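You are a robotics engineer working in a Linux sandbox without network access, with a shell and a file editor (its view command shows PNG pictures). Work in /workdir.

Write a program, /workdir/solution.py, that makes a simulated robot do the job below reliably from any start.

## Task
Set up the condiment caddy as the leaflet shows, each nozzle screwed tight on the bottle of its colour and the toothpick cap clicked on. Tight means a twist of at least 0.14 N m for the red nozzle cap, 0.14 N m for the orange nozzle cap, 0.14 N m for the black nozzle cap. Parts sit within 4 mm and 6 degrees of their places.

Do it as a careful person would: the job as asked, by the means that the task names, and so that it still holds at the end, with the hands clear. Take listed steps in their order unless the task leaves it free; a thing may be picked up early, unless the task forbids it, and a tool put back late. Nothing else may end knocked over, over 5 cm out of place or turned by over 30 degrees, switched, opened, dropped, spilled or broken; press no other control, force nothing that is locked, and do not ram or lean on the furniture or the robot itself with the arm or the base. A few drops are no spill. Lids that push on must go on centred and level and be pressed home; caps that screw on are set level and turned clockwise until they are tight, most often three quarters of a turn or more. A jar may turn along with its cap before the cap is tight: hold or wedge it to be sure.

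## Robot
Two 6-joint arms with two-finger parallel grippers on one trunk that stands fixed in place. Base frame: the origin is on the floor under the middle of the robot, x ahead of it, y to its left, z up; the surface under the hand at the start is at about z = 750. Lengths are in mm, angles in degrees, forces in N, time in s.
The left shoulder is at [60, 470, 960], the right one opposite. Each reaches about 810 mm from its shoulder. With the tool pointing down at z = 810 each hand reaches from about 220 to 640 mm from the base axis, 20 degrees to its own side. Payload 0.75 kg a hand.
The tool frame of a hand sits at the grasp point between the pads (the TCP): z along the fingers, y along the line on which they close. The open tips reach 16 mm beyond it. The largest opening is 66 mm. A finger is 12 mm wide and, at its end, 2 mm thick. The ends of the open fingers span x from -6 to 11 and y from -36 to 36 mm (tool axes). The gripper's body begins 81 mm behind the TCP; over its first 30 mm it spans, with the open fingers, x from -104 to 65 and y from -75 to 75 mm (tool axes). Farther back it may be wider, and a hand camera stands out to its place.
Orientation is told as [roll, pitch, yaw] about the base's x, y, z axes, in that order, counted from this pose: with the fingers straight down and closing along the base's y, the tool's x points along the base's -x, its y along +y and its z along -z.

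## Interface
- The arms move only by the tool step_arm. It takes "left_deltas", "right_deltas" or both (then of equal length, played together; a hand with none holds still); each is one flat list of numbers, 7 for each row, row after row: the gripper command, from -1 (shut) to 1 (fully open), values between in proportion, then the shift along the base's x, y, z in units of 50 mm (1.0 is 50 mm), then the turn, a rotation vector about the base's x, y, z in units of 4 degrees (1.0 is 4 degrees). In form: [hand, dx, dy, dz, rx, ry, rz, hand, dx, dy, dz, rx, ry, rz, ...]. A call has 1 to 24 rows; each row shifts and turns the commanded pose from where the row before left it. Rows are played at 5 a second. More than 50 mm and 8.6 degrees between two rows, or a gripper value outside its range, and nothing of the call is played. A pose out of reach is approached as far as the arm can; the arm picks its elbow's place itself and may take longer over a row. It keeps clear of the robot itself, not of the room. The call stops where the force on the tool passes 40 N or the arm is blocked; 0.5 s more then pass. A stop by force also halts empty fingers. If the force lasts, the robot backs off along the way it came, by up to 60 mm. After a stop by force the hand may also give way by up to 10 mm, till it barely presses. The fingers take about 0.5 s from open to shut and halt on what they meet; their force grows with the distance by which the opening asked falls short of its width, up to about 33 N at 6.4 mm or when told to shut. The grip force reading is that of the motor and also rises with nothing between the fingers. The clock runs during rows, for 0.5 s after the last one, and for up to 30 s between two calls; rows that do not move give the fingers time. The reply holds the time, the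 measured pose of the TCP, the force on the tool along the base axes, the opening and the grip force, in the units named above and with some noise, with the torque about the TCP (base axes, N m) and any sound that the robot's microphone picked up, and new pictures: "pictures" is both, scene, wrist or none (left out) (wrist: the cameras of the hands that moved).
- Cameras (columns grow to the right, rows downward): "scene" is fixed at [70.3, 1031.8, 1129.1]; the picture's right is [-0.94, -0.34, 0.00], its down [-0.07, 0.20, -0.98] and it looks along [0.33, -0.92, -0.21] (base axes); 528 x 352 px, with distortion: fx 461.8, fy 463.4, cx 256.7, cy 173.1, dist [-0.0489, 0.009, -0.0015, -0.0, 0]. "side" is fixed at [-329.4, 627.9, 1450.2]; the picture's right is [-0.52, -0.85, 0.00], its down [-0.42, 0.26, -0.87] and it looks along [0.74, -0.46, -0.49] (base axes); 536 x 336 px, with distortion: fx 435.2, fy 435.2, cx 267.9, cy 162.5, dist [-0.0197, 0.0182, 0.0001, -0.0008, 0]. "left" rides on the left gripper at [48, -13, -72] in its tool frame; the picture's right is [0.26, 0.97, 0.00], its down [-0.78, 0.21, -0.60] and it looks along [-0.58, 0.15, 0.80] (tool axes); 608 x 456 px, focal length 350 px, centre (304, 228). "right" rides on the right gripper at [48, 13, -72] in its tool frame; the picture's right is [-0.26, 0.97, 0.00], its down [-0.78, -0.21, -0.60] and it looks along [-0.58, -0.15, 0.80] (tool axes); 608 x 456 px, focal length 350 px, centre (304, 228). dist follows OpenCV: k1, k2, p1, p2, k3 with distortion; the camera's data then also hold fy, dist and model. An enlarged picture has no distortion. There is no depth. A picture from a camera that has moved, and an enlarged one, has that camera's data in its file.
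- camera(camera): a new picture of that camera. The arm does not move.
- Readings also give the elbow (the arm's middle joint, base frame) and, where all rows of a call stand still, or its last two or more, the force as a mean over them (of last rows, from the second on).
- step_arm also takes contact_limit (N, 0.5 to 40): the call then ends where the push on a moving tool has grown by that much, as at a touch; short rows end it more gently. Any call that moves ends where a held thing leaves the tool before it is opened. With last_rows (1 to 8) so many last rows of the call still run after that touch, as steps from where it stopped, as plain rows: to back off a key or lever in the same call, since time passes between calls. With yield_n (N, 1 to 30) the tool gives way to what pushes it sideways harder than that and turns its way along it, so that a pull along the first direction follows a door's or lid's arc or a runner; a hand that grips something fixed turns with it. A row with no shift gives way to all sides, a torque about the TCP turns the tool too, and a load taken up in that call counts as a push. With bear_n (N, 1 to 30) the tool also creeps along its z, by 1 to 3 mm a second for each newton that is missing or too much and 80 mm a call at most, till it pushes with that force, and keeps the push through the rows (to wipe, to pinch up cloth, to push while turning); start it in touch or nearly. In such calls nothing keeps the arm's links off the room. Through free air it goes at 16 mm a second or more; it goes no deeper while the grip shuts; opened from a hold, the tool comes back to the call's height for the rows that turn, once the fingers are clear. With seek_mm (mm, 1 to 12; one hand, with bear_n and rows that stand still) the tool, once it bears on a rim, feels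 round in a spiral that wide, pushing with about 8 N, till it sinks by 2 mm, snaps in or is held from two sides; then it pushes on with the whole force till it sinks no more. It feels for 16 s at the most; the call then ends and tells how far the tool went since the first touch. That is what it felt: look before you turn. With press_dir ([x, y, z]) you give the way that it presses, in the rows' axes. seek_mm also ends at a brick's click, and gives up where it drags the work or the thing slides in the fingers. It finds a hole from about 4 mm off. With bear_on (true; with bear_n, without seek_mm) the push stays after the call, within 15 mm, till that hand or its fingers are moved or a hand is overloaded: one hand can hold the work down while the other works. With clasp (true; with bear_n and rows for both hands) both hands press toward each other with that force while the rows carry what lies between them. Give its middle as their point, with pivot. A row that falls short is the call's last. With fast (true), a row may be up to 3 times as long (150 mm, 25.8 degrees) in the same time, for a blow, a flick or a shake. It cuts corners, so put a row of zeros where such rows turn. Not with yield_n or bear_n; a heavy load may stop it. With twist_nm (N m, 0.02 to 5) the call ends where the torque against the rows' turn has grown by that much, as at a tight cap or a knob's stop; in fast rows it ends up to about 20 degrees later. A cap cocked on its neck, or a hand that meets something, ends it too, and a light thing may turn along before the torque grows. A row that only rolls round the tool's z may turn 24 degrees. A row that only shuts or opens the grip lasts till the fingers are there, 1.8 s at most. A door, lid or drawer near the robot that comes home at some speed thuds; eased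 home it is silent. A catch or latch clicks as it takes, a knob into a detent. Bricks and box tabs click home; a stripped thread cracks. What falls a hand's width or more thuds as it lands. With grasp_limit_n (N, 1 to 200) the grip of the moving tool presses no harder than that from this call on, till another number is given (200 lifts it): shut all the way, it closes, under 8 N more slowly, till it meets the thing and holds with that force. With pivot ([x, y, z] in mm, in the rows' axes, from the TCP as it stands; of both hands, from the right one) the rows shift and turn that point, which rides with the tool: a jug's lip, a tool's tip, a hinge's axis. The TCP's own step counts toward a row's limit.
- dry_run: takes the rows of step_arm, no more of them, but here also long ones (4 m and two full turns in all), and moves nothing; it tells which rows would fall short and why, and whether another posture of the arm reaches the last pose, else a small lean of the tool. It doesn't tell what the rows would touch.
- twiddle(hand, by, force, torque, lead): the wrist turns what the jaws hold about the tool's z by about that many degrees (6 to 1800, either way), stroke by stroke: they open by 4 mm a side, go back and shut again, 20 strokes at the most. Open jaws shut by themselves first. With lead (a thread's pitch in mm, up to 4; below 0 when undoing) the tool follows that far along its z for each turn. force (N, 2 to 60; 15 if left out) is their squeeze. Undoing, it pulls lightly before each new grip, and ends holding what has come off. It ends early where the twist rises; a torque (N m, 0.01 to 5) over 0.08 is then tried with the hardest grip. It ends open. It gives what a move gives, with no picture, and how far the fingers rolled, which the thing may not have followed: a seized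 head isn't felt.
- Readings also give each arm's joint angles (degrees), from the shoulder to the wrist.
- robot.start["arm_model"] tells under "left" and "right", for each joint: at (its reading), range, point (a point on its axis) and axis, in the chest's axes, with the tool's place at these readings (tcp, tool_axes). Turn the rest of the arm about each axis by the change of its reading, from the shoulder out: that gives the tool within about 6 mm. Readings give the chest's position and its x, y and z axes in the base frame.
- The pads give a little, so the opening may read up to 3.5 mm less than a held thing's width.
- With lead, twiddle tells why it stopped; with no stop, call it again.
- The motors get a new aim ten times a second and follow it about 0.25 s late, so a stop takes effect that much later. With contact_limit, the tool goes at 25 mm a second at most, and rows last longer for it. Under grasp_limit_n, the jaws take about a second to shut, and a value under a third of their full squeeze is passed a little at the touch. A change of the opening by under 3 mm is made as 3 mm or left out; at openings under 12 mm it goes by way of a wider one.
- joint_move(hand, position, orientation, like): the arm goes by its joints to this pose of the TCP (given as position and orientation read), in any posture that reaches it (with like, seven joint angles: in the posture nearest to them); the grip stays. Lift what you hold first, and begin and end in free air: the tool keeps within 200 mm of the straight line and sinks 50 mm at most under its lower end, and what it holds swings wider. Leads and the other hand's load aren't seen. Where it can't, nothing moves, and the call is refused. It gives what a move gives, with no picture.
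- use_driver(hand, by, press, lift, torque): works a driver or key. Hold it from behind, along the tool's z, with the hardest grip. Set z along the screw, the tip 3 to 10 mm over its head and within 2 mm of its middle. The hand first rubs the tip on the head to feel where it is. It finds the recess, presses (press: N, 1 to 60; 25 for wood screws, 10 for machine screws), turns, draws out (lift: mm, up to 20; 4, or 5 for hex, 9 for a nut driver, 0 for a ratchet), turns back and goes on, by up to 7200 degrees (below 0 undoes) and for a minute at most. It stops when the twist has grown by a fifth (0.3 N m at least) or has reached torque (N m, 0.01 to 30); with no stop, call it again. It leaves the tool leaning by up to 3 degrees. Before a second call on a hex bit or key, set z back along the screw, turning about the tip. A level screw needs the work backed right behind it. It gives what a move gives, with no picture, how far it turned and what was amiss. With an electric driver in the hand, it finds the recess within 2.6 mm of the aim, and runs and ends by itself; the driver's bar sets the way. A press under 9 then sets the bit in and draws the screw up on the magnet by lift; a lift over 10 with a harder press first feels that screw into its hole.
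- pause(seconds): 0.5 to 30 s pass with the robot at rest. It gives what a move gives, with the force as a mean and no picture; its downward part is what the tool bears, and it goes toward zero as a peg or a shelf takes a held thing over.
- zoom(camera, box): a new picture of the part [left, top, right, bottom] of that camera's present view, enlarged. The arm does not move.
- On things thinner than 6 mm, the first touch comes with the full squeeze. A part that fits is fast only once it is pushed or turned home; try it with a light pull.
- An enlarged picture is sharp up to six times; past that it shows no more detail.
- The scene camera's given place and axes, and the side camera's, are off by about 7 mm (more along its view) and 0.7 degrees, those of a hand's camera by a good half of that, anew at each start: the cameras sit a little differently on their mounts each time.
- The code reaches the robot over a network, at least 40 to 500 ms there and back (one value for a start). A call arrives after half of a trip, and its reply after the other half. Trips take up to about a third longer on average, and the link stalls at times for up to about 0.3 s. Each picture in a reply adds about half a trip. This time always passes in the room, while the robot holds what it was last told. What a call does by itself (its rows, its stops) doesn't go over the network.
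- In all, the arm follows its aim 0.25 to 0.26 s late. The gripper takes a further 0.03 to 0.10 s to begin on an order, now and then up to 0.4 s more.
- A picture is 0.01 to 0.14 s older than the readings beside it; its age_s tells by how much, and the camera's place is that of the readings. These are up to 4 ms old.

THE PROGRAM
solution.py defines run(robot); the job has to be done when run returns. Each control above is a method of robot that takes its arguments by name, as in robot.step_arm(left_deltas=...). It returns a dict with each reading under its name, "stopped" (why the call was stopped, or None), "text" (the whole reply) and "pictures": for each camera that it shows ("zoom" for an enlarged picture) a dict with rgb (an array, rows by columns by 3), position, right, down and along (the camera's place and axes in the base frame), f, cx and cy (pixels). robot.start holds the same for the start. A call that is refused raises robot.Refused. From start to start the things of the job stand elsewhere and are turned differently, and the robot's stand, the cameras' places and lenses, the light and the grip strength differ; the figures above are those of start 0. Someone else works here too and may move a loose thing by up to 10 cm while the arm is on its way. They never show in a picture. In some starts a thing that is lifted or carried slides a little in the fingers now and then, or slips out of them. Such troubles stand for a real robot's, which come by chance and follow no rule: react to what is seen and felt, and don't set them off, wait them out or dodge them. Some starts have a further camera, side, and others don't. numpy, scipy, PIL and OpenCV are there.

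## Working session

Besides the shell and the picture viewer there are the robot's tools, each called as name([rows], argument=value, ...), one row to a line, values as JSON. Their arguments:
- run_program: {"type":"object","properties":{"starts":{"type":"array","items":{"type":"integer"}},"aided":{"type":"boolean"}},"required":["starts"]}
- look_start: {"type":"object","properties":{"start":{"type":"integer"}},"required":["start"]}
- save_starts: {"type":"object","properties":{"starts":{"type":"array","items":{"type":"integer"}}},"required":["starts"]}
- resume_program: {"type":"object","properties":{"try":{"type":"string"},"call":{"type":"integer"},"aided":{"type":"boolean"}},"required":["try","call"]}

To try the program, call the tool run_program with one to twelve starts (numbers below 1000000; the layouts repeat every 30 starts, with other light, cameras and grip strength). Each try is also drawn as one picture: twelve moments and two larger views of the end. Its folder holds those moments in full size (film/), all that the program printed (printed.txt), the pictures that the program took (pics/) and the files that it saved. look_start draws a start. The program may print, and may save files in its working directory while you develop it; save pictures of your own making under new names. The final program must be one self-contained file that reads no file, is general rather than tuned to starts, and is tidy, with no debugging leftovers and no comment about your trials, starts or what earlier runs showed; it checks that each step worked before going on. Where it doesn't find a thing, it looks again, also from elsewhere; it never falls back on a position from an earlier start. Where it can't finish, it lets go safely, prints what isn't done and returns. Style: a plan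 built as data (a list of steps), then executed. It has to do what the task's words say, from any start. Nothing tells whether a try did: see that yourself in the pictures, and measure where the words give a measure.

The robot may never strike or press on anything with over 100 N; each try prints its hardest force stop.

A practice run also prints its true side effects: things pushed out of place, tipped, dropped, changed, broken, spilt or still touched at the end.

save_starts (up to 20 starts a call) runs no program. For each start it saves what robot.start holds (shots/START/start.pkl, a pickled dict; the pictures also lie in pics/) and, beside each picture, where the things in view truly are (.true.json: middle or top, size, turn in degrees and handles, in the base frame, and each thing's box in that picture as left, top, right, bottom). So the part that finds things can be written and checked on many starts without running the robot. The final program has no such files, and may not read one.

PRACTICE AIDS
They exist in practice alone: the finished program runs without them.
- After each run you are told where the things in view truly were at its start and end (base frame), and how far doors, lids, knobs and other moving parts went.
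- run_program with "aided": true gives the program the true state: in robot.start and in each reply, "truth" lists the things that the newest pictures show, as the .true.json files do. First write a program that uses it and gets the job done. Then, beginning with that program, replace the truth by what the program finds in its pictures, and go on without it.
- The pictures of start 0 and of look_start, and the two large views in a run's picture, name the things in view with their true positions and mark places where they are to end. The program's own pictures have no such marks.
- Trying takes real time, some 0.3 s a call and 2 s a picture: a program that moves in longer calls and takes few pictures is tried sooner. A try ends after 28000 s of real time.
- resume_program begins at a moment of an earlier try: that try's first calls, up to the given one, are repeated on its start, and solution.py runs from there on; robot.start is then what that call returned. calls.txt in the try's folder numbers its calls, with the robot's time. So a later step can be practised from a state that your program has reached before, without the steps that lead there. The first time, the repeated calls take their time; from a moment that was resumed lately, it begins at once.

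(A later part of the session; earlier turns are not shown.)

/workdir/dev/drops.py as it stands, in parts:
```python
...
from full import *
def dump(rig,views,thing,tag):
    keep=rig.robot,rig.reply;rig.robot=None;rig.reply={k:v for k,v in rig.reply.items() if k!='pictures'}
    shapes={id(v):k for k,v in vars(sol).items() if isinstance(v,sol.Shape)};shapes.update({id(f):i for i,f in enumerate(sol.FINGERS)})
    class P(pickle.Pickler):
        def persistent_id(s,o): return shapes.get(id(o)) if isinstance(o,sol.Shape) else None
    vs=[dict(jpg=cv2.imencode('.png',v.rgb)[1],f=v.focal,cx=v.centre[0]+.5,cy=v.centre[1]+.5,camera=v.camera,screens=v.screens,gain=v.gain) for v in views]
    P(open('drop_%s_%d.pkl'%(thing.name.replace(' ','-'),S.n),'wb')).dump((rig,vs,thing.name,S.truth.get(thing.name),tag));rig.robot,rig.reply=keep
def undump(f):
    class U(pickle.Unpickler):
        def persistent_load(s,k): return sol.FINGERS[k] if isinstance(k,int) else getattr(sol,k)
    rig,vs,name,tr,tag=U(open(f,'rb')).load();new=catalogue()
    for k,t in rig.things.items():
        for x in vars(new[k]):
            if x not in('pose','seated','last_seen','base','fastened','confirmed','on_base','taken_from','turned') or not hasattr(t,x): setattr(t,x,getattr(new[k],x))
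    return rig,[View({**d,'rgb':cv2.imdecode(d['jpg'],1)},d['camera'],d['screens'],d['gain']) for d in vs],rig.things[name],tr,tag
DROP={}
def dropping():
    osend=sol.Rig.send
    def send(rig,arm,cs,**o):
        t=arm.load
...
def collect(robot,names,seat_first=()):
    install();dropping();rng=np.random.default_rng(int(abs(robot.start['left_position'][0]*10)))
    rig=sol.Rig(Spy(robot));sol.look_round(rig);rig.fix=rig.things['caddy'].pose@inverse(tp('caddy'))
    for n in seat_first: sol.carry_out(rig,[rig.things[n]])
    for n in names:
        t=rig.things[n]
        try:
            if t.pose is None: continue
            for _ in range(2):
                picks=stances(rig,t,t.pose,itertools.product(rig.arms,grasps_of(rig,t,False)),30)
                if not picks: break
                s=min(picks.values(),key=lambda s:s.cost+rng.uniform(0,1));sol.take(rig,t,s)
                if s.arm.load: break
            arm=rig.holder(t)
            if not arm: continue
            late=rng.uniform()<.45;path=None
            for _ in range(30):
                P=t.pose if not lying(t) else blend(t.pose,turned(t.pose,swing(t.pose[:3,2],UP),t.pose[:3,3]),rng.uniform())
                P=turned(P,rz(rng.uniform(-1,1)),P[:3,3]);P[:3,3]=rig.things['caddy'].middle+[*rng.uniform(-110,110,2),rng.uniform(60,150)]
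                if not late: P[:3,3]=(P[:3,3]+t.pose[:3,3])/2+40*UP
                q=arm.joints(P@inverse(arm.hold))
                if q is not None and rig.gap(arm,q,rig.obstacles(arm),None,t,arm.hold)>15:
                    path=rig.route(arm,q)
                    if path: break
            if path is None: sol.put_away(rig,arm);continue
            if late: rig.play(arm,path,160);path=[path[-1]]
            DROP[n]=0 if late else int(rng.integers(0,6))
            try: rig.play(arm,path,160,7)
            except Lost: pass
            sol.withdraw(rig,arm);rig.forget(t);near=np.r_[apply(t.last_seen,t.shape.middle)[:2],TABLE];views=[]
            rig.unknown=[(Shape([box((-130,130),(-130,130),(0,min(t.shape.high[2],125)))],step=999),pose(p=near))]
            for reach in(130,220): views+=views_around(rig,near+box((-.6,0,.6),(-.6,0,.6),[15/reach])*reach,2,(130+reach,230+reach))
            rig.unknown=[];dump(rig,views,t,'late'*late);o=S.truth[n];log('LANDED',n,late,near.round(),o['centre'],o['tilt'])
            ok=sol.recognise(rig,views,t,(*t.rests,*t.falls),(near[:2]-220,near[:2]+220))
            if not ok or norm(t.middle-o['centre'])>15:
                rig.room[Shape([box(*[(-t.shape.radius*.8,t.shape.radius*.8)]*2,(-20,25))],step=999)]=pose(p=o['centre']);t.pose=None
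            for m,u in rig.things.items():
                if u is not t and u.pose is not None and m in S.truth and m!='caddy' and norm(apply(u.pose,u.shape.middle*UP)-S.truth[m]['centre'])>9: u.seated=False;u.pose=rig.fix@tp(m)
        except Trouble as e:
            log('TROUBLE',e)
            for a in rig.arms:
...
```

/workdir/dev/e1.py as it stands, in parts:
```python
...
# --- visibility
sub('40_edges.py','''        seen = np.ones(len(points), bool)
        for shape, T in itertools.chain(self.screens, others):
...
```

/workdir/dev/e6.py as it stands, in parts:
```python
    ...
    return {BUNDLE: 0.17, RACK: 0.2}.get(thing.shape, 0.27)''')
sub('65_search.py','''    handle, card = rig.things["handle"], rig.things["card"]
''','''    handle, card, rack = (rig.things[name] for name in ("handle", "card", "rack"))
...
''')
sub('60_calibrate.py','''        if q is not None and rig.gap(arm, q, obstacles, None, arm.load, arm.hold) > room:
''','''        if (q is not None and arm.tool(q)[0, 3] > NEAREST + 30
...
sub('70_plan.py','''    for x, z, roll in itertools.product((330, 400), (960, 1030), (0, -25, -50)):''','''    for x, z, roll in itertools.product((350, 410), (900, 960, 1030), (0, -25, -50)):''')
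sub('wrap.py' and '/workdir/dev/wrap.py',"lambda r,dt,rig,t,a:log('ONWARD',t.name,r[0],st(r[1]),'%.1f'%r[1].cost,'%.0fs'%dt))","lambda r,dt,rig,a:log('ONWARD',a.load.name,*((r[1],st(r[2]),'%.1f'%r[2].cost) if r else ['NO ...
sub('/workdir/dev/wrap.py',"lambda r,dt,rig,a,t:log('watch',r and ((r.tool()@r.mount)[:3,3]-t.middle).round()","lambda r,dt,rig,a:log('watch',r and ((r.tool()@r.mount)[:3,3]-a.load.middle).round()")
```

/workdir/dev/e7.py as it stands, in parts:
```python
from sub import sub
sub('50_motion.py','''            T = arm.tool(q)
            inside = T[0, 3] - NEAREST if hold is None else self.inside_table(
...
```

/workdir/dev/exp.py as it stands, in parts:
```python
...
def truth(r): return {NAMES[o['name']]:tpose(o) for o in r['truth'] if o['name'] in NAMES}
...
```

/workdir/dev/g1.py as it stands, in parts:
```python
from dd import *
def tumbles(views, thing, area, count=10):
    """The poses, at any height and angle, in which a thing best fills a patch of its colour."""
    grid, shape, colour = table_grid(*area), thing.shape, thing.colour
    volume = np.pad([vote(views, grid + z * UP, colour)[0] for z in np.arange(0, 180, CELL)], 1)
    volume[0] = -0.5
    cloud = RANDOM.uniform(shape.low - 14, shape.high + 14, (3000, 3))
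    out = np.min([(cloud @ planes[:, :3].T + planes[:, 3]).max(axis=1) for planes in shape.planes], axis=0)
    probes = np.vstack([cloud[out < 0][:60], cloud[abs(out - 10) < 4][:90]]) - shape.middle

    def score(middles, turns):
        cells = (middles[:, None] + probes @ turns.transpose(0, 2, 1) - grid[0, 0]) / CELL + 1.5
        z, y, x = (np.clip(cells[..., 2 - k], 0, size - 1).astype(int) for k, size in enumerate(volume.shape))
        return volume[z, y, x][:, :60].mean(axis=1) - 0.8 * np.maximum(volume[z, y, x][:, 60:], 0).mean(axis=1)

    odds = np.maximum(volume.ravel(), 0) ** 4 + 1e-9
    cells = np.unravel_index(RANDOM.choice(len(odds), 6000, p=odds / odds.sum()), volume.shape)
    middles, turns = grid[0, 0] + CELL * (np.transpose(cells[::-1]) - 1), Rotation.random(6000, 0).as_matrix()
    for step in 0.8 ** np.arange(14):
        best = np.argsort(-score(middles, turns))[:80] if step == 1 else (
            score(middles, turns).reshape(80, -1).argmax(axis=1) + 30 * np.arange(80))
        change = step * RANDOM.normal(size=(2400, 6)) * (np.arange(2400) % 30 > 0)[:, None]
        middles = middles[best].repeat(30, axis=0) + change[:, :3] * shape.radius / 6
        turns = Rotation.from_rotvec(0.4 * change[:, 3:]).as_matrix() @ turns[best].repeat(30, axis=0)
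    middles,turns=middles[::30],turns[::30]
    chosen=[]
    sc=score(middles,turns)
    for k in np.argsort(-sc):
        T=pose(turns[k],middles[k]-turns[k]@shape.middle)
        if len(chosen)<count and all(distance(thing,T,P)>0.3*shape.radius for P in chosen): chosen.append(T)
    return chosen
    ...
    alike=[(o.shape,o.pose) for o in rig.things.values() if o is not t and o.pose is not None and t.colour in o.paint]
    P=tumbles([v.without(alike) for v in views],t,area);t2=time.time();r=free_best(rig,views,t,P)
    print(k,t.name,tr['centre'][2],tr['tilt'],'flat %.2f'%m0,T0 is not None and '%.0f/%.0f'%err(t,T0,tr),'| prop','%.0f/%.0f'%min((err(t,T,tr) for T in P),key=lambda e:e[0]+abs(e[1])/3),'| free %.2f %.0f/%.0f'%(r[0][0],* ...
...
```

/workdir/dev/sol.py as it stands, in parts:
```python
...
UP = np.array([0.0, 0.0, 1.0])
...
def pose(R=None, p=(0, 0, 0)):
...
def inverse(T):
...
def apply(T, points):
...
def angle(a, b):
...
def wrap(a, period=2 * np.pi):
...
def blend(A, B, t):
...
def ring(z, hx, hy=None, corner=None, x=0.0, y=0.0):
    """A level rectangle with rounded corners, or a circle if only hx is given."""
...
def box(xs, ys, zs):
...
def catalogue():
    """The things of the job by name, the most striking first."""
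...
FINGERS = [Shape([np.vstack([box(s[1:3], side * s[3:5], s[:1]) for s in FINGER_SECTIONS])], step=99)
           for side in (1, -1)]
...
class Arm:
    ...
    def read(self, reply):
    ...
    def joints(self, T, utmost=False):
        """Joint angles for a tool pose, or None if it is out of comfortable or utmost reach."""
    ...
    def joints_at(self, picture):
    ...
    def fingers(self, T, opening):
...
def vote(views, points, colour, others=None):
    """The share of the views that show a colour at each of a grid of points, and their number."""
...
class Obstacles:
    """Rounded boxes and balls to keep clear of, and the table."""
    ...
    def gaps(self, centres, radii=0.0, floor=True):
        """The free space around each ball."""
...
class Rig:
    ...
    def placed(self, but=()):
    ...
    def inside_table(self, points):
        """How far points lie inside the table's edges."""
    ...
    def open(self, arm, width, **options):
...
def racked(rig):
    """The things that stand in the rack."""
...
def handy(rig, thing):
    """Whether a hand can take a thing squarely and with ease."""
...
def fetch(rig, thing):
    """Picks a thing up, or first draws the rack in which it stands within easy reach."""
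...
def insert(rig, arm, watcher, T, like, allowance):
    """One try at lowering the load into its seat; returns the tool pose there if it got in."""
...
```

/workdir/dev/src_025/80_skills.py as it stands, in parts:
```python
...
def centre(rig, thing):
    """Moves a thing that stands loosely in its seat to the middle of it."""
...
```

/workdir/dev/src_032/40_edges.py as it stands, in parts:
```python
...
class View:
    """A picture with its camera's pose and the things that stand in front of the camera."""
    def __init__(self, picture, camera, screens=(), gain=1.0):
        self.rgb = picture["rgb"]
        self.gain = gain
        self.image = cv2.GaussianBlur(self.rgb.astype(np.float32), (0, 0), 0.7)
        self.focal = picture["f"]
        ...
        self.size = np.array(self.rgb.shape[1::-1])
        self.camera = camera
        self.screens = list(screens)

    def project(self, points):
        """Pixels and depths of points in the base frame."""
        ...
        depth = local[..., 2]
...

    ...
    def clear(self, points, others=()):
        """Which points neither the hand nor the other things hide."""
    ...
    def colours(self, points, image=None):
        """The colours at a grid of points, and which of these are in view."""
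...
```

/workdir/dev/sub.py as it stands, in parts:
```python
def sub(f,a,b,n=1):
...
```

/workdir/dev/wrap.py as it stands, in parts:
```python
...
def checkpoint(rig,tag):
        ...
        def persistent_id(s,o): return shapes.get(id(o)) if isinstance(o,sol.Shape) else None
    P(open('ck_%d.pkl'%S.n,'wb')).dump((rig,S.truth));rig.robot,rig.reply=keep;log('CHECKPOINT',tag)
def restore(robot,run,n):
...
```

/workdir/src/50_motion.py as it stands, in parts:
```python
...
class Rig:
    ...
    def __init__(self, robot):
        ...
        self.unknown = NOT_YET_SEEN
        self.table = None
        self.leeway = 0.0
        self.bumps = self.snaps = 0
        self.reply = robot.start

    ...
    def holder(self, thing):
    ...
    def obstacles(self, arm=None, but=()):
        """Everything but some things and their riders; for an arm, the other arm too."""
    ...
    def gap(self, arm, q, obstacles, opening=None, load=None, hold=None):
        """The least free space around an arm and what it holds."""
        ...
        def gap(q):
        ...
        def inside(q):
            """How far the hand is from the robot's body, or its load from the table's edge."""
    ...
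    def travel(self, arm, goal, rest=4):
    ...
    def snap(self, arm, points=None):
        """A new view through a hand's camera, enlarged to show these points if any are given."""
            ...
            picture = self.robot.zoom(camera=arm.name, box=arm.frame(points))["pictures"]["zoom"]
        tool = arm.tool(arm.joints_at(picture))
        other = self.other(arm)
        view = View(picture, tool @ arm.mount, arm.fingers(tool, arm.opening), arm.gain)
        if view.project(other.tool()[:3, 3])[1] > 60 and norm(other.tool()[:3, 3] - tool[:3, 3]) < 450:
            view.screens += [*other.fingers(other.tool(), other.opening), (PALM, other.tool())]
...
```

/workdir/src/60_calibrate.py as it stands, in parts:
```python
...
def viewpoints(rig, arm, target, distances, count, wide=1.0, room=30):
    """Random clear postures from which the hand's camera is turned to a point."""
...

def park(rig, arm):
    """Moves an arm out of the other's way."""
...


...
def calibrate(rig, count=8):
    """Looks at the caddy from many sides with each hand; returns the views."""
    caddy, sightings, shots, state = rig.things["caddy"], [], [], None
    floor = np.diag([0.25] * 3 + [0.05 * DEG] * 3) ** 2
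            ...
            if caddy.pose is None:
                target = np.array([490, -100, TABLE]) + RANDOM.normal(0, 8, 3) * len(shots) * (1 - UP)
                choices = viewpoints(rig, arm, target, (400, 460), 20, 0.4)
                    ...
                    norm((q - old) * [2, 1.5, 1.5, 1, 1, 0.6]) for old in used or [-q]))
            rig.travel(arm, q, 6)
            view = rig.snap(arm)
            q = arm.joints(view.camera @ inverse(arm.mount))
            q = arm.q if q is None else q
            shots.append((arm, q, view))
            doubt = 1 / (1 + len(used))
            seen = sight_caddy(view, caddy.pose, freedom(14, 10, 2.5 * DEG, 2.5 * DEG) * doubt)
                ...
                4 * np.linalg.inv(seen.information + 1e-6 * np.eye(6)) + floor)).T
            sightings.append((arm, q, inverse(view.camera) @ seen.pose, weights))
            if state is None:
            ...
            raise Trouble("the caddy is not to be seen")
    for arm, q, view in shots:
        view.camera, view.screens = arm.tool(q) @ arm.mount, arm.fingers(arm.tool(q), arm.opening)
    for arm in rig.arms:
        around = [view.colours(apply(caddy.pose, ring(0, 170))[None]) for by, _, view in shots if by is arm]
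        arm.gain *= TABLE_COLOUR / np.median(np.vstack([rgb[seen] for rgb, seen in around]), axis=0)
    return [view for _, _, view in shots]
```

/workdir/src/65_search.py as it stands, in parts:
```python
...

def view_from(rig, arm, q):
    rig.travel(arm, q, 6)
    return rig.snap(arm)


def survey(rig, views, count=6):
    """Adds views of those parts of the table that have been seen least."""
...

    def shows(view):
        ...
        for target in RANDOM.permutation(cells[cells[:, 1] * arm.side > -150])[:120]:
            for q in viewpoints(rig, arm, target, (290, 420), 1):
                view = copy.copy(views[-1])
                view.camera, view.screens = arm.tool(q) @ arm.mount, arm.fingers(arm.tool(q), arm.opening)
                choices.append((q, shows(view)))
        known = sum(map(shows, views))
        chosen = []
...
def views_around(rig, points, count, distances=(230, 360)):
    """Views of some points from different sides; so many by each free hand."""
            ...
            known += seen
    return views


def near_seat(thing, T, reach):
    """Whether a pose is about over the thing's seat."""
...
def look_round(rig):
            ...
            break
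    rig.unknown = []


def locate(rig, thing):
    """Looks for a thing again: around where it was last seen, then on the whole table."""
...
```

View /workdir/dev/t.png

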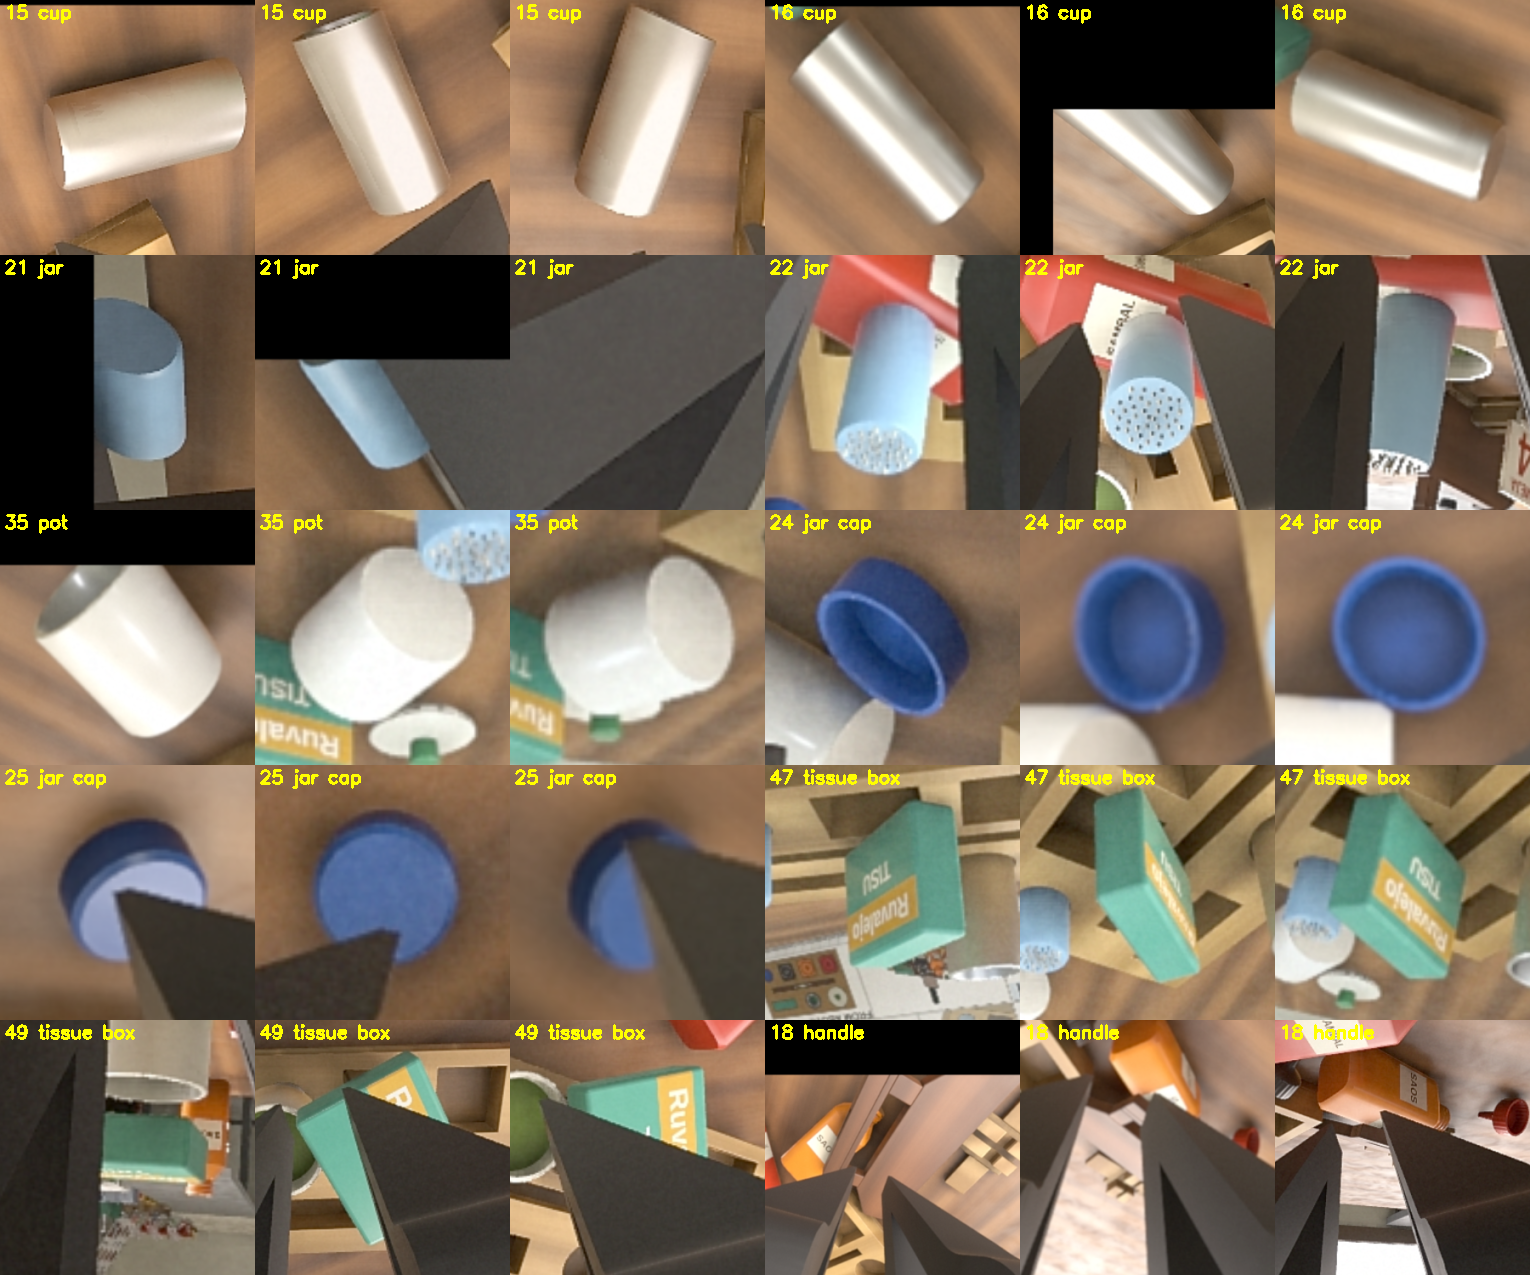

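```bash
cd /workdir/dev; python3 - <<'EOF'
s=open('g1.py').read()
s=s.replace('''def tumbles(views, thing, area, count=10):''','''def tumbles(rig, views, thing, area, count=10):''')
s=s.replace('''    volume = np.pad([vote(views, grid + z * UP, colour)[0] for z in np.arange(0, 180, CELL)], 1)
    volume[0] = -0.5
''','''    known = Obstacles([*rig.room.items(), *(item for item in rig.placed([thing]) if item[0] not in (CADDY,RACK))])
    layers = []
    for z in np.arange(0, 170, CELL):
        cells = (grid + z * UP).reshape(-1, 3)
        free = (rig.inside_table(cells) > -30) & (known.gaps(cells, floor=False) > -2)
        share, count_ = vote(views, grid + z * UP, colour)
        layers.append(np.where(free.reshape(share.shape), share * count_ / (count_ + 1), 0))
    volume = np.pad(layers, 1)
    from scipy.ndimage import gaussian_filter as gf
    odds = np.maximum(gf(volume, 1) - gf(volume, shape.radius / 6), 0).ravel() ** 4 + 1e-12
''')
s=s.replace("    odds = np.maximum(volume.ravel(), 0) ** 4 + 1e-9\n","")
s=s.replace("P=tumbles([v.without","area=near-150-t.shape.radius/2,near+150+t.shape.radius/2;P=tumbles(rig,[v.without")
open('g1.py','w').write(s)
EOF
export OMP_NUM_THREADS=1; (python3 g1.py 1 4 7 8 17 18 19 28 32 36 > /tmp/a.txt 2>&1 ; cp t.png t2.png)& (sleep 25; python3 g1.py 38 40 41 42 48 33 39 11 > /tmp/b.txt 2>&1); wait; cat /tmp/a.txt /tmp/b.txt
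```

```text
1 black nozzle 794.0 110 flat 0.09 280/6 | prop 242/-12 | free 0.14 269/-20 2 1 2s
4 black nozzle 780.0 0 flat 0.07 223/116 | prop 9/12 | free 0.27 13/7 2 1 1s
7 card 785.0 51 flat 0.22 312/-51 | prop 125/26 | free 0.28 116/65 3 2 2s
8 card 819.0 0 flat 0.21 255/0 | prop 180/26 | free 0.21 202/93 2 1 2s
17 handle 839.0 0 flat 0.05 167/0 | prop 48/77 | free 0.14 116/79 7 2 3s
18 handle 791.0 69 flat 0.08 49/-69 | prop 16/55 | free 0.10 29/87 7 2 5s
19 handle 769.0 90 flat 0.05 100/0 | prop 87/-53 | free 0.12 95/-69 7 2 5s
28 lid 764.0 141 flat 0.02 243/-141 | prop 5/0 | free 0.34 1/0 1 2 3s
32 lid 797.0 0 flat 0.02 63/0 | prop 24/90 | free 0.16 22/156 1 1 2s
36 pot 810.0 0 flat 0.08 60/90 | prop 123/46 | free 0.10 118/60 1 1 1s
38 pot 846.0 0 flat 0.03 194/90 | prop 183/66 | free 0.12 211/16 3 2 2s
40 red bottle 807.0 90 flat 0.03 91/-90 | prop 14/20 | free 0.29 17/20 4 2 2s
41 red nozzle 813.0 89 flat 0.03 177/27 | prop 11/49 | free 0.32 28/58 4 2 2s
42 red nozzle 794.0 137 flat 0.01 127/-21 | prop 3/-1 | free 0.47 1/-1 1 1 3s
48 tissue box 867.0 0 flat 0.04 189/90 | prop 9/4 | free 0.62 1/180 2 2 2s
33 orange bottle 773.0 90 flat 0.28 12/0 | prop 10/3 | free 0.37 3/1 4 2 3s
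39 red bottle 773.0 90 flat 0.29 18/0 | prop 1/4 | free 0.43 1/-0 4 1 3s
11 chopsticks 785.0 102 flat 0.22 28/-12 | prop 12/-2 | free 0.53 0/-0 3 1 3s
```

```bash
cd /workdir/dev; cat > e8.py <<'EOF'
from sub import sub
sub('40_edges.py','''        self.camera = camera
        self.screens = list(screens)
''','''        self.camera = camera
        self.screens = list(screens)
        self.arm = self.q = self.earlier = None
''')
sub('50_motion.py','''        tool = arm.tool(arm.joints_at(picture))
        other = self.other(arm)
        view = View(picture, tool @ arm.mount, arm.fingers(tool, arm.opening), arm.gain)
''','''        q, other = arm.joints_at(picture), self.other(arm)
        tool = arm.tool(q)
        view = View(picture, tool @ arm.mount, arm.fingers(tool, arm.opening), arm.gain)
        view.arm, view.q = arm, q
''')
sub('50_motion.py','''        self.table = None
        self.leeway''','''        self.table = None
        self.first_views, self.first_places = [], {}
        self.leeway''')
sub('60_calibrate.py','''            rig.travel(arm, q, 6)
            view = rig.snap(arm)
            q = arm.joints(view.camera @ inverse(arm.mount))
            q = arm.q if q is None else q
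            shots.append((arm, q, view))
''','''            view = view_from(rig, arm, q)
            views.append(view)
''')
sub('60_calibrate.py','''    caddy, sightings, shots, state = rig.things["caddy"], [], [], None''','''    caddy, sightings, views, state = rig.things["caddy"], [], [], None''')
sub('60_calibrate.py','len(shots) * (1 - UP)','len(views) * (1 - UP)')
sub('60_calibrate.py','sightings.append((arm, q, inverse','sightings.append((arm, view.q, inverse')
sub('60_calibrate.py','''    for arm, q, view in shots:
        view.camera, view.screens = arm.tool(q) @ arm.mount, arm.fingers(arm.tool(q), arm.opening)
    for arm in rig.arms:
        around = [view.colours(apply(caddy.pose, ring(0, 170))[None]) for by, _, view in shots if by is arm]
''','''    views = [view.taken_at(view.q) for view in views]
    for arm in rig.arms:
        around = [view.colours(apply(caddy.pose, ring(0, 170))[None]) for view in views if view.arm is arm]
''')
sub('60_calibrate.py','    return [view for _, _, view in shots]\n','    return views\n')
sub('65_search.py','''def view_from(rig, arm, q):
    rig.travel(arm, q, 6)
    return rig.snap(arm)


''','')
sub('60_calibrate.py','''def park(rig, arm):''','''def view_from(rig, arm, q):
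    rig.travel(arm, q, 6)
    return rig.snap(arm)


def park(rig, arm):''')
sub('65_search.py','''            for q in viewpoints(rig, arm, target, (290, 420), 1):
                view = copy.copy(views[-1])
                view.camera, view.screens = arm.tool(q) @ arm.mount, arm.fingers(arm.tool(q), arm.opening)
                choices.append((q, shows(view)))
''','''            choices += [(q, shows(views[-1].taken_at(q))) for q in viewpoints(rig, arm, target, (290, 420), 1)]
''')
sub('40_edges.py','''    def project(self, points):''','''    def taken_at(self, q):
        """The same picture, as if its arm had had these joint angles."""
        view, tool = copy.copy(self), self.arm.tool(q)
        view.camera, view.screens = tool @ self.arm.mount, self.arm.fingers(tool, self.arm.opening)
        return view

    def project(self, points):''')
sub('65_search.py','''    rig.unknown = []


def locate''','''    rig.unknown, rig.first_views = [], views
    rig.first_places = {thing: thing.pose for thing in rig.things.values() if thing.pose is not None}


def locate''')
sub('65_search.py','''def near_seat(thing, T, reach):''','''def revisit(rig, points, count=6):
    """Takes again those of the first views that best show some points, from different sides."""
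    target, placed, chosen = points.mean(axis=0), rig.placed(), []

    def merit(view):
        pixels, depth = view.project(points)
        apart = min([0.6] + [angle(view.camera[:3, 3] - target, old.camera[:3, 3] - target) for old in chosen])
        return (view.inside(pixels) & view.clear(points, placed) & (depth > 0)).mean() * apart / depth.max()

    choices = [view for view in rig.first_views if view.arm.load is None
               and rig.gap(view.arm, view.q, rig.obstacles()) > 20]
    while choices and len(chosen) < count:
        chosen.append(max(choices, key=merit))
        choices.remove(chosen[-1])
    views = []
    for old in sorted(chosen, key=lambda view: (view.arm.side, view.q[0])):
        park(rig, rig.other(old.arm))
        views.append(view_from(rig, old.arm, old.q))
        views[-1].earlier = old
    return views


def near_seat(thing, T, reach):''')
s=open('drops.py').read()
a=s.index('def dump');b=s.index('DROP={}')
s=s[:a]+'''def dump(rig,views,thing,tag):
    keep=rig.robot,rig.reply,rig.first_views;rig.robot=None;rig.first_views=[];rig.reply={k:v for k,v in rig.reply.items() if k!='pictures'}
    shapes={id(v):k for k,v in vars(sol).items() if isinstance(v,sol.Shape)};shapes.update({id(f):i for i,f in enumerate(sol.FINGERS)})
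    class P(pickle.Pickler):
        def persistent_id(s,o): return shapes.get(id(o)) if isinstance(o,sol.Shape) else None
    def enc(v): return v and dict(jpg=cv2.imencode('.png',v.rgb)[1],f=v.focal,cx=v.centre[0]+.5,cy=v.centre[1]+.5,camera=v.camera,screens=v.screens,gain=v.gain,earlier=enc(v.earlier))
    P(open('drop_%s_%d.pkl'%(thing.name.replace(' ','-'),S.n),'wb')).dump((rig,list(map(enc,views)),thing.name,S.truth.get(thing.name),tag));rig.robot,rig.reply,rig.first_views=keep
def undump(f):
    class U(pickle.Unpickler):
        def persistent_load(s,k): return sol.FINGERS[k] if isinstance(k,int) else getattr(sol,k)
    rig,vs,name,tr,tag=U(open(f,'rb')).load();new=catalogue()
    for k,t in rig.things.items():
        for x in vars(new[k]):
            if x not in('pose','seated','last_seen','base','fastened','confirmed','on_base','taken_from','turned') or not hasattr(t,x): setattr(t,x,getattr(new[k],x))
    def dec(d):
        if not d: return None
        v=View({**d,'rgb':cv2.imdecode(d['jpg'],1)},d['camera'],d['screens'],d['gain']);v.earlier=dec(d.get('earlier'));return v
    return rig,list(map(dec,vs)),rig.things[name],tr,tag
'''+s[b:]
s=s.replace('''            for reach in(130,220): views+=views_around(rig,near+box((-.6,0,.6),(-.6,0,.6),[15/reach])*reach,2,(130+reach,230+reach))
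''','''            around=near+box((-80,0,80),(-80,0,80),[15]);views+=views_around(rig,around,2,(260,360));views+=revisit(rig,around)
''').replace("late=rng.uniform()<.45;","late=rng.uniform()<(.15 if t.topple is None else .8);").replace("int(rng.integers(0,6))","int(rng.integers(0,4))")
s=s.replace("if not late: P[:3,3]=(P[:3,3]+t.pose[:3,3])/2+40*UP","if not late: P=blend(t.pose,P,rng.uniform(0,.4));P[2,3]=t.pose[2,3]+rng.uniform(0,70)")
s=s.replace("rig.gap(arm,q,rig.obstacles(arm),None,t,arm.hold)>15","rig.gap(arm,q,rig.obstacles(arm),None,t,arm.hold)>8")
s=s.replace("            for _ in range(2):\n","            if t in racked(rig) and not handy(rig,t): sol.fetch(rig,t)\n            for _ in range(2*(not rig.holder(t))):\n")
open('drops.py','w').write(s)
sub('/workdir/dev/wrap.py',"keep=rig.robot,rig.reply;rig.robot=None;","keep=rig.robot,rig.reply,rig.first_views;rig.robot=None;rig.first_views=[];")
sub('/workdir/dev/wrap.py',"rig.robot,rig.reply=keep;","rig.robot,rig.reply,rig.first_views=keep;")
EOF
python3 e8.py && ../build.sh; grep -n "no place" -B12 ../runs/033_start17/log.txt | cut -c1-150 | tail -8
cat > ../solution.py <<'EOF'
import sys;sys.path.insert(0,'/workdir/dev')
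from drops import *
@guarded
def run(robot):
    rng=np.random.default_rng(int(abs(robot.start['right_position'][0]*10)))
    collect(robot,['card','handle',rng.choice(['pot','lid','black nozzle','cup'])] if rng.uniform()<.65 else ['handle',rng.choice(['pot','lid','black nozzle'])])
EOF
```

```text
130- 403   835  LANDED lid False [ 469. -344.  750.] [446.0, -431.0, 763.0] 0
131- 403   835  recognise lid True [ 448. -427.  763.] true [446.0, -431.0, 763.0]
132- 406   843  v134 handle 0.49/174 0.44/145 0.42/112 d [-1.1 -1.8 -0.1] [ 0.  -0.   0.4] err [ 1.2 -1.6 -0.1]
133- 408   846  v135 handle 0.51/175 0.42/176 0.42/173 d [ 0.4 -0.4 -0. ] [-0.4 -0.2  0.1] err [ 1.6 -2.  -0. ]
134- 409   849  settled [-0.2 -0.2 -1.9]
135- 410   850  shut handle miss [-0.2  0.3 -3.4] F [10.9, -2.6, 5.6] M [0.12, 0.36, -0.12] op 11.6
136- 412   852  v136 held handle True 0.57/172 False d [ 0.4 -0.6 -1.4] [1.  0.1 0.3] err [ 1.9 -1.8 -2.1] op 11.6
137: 412   852  TROUBLE no place is found to leave the handle
```

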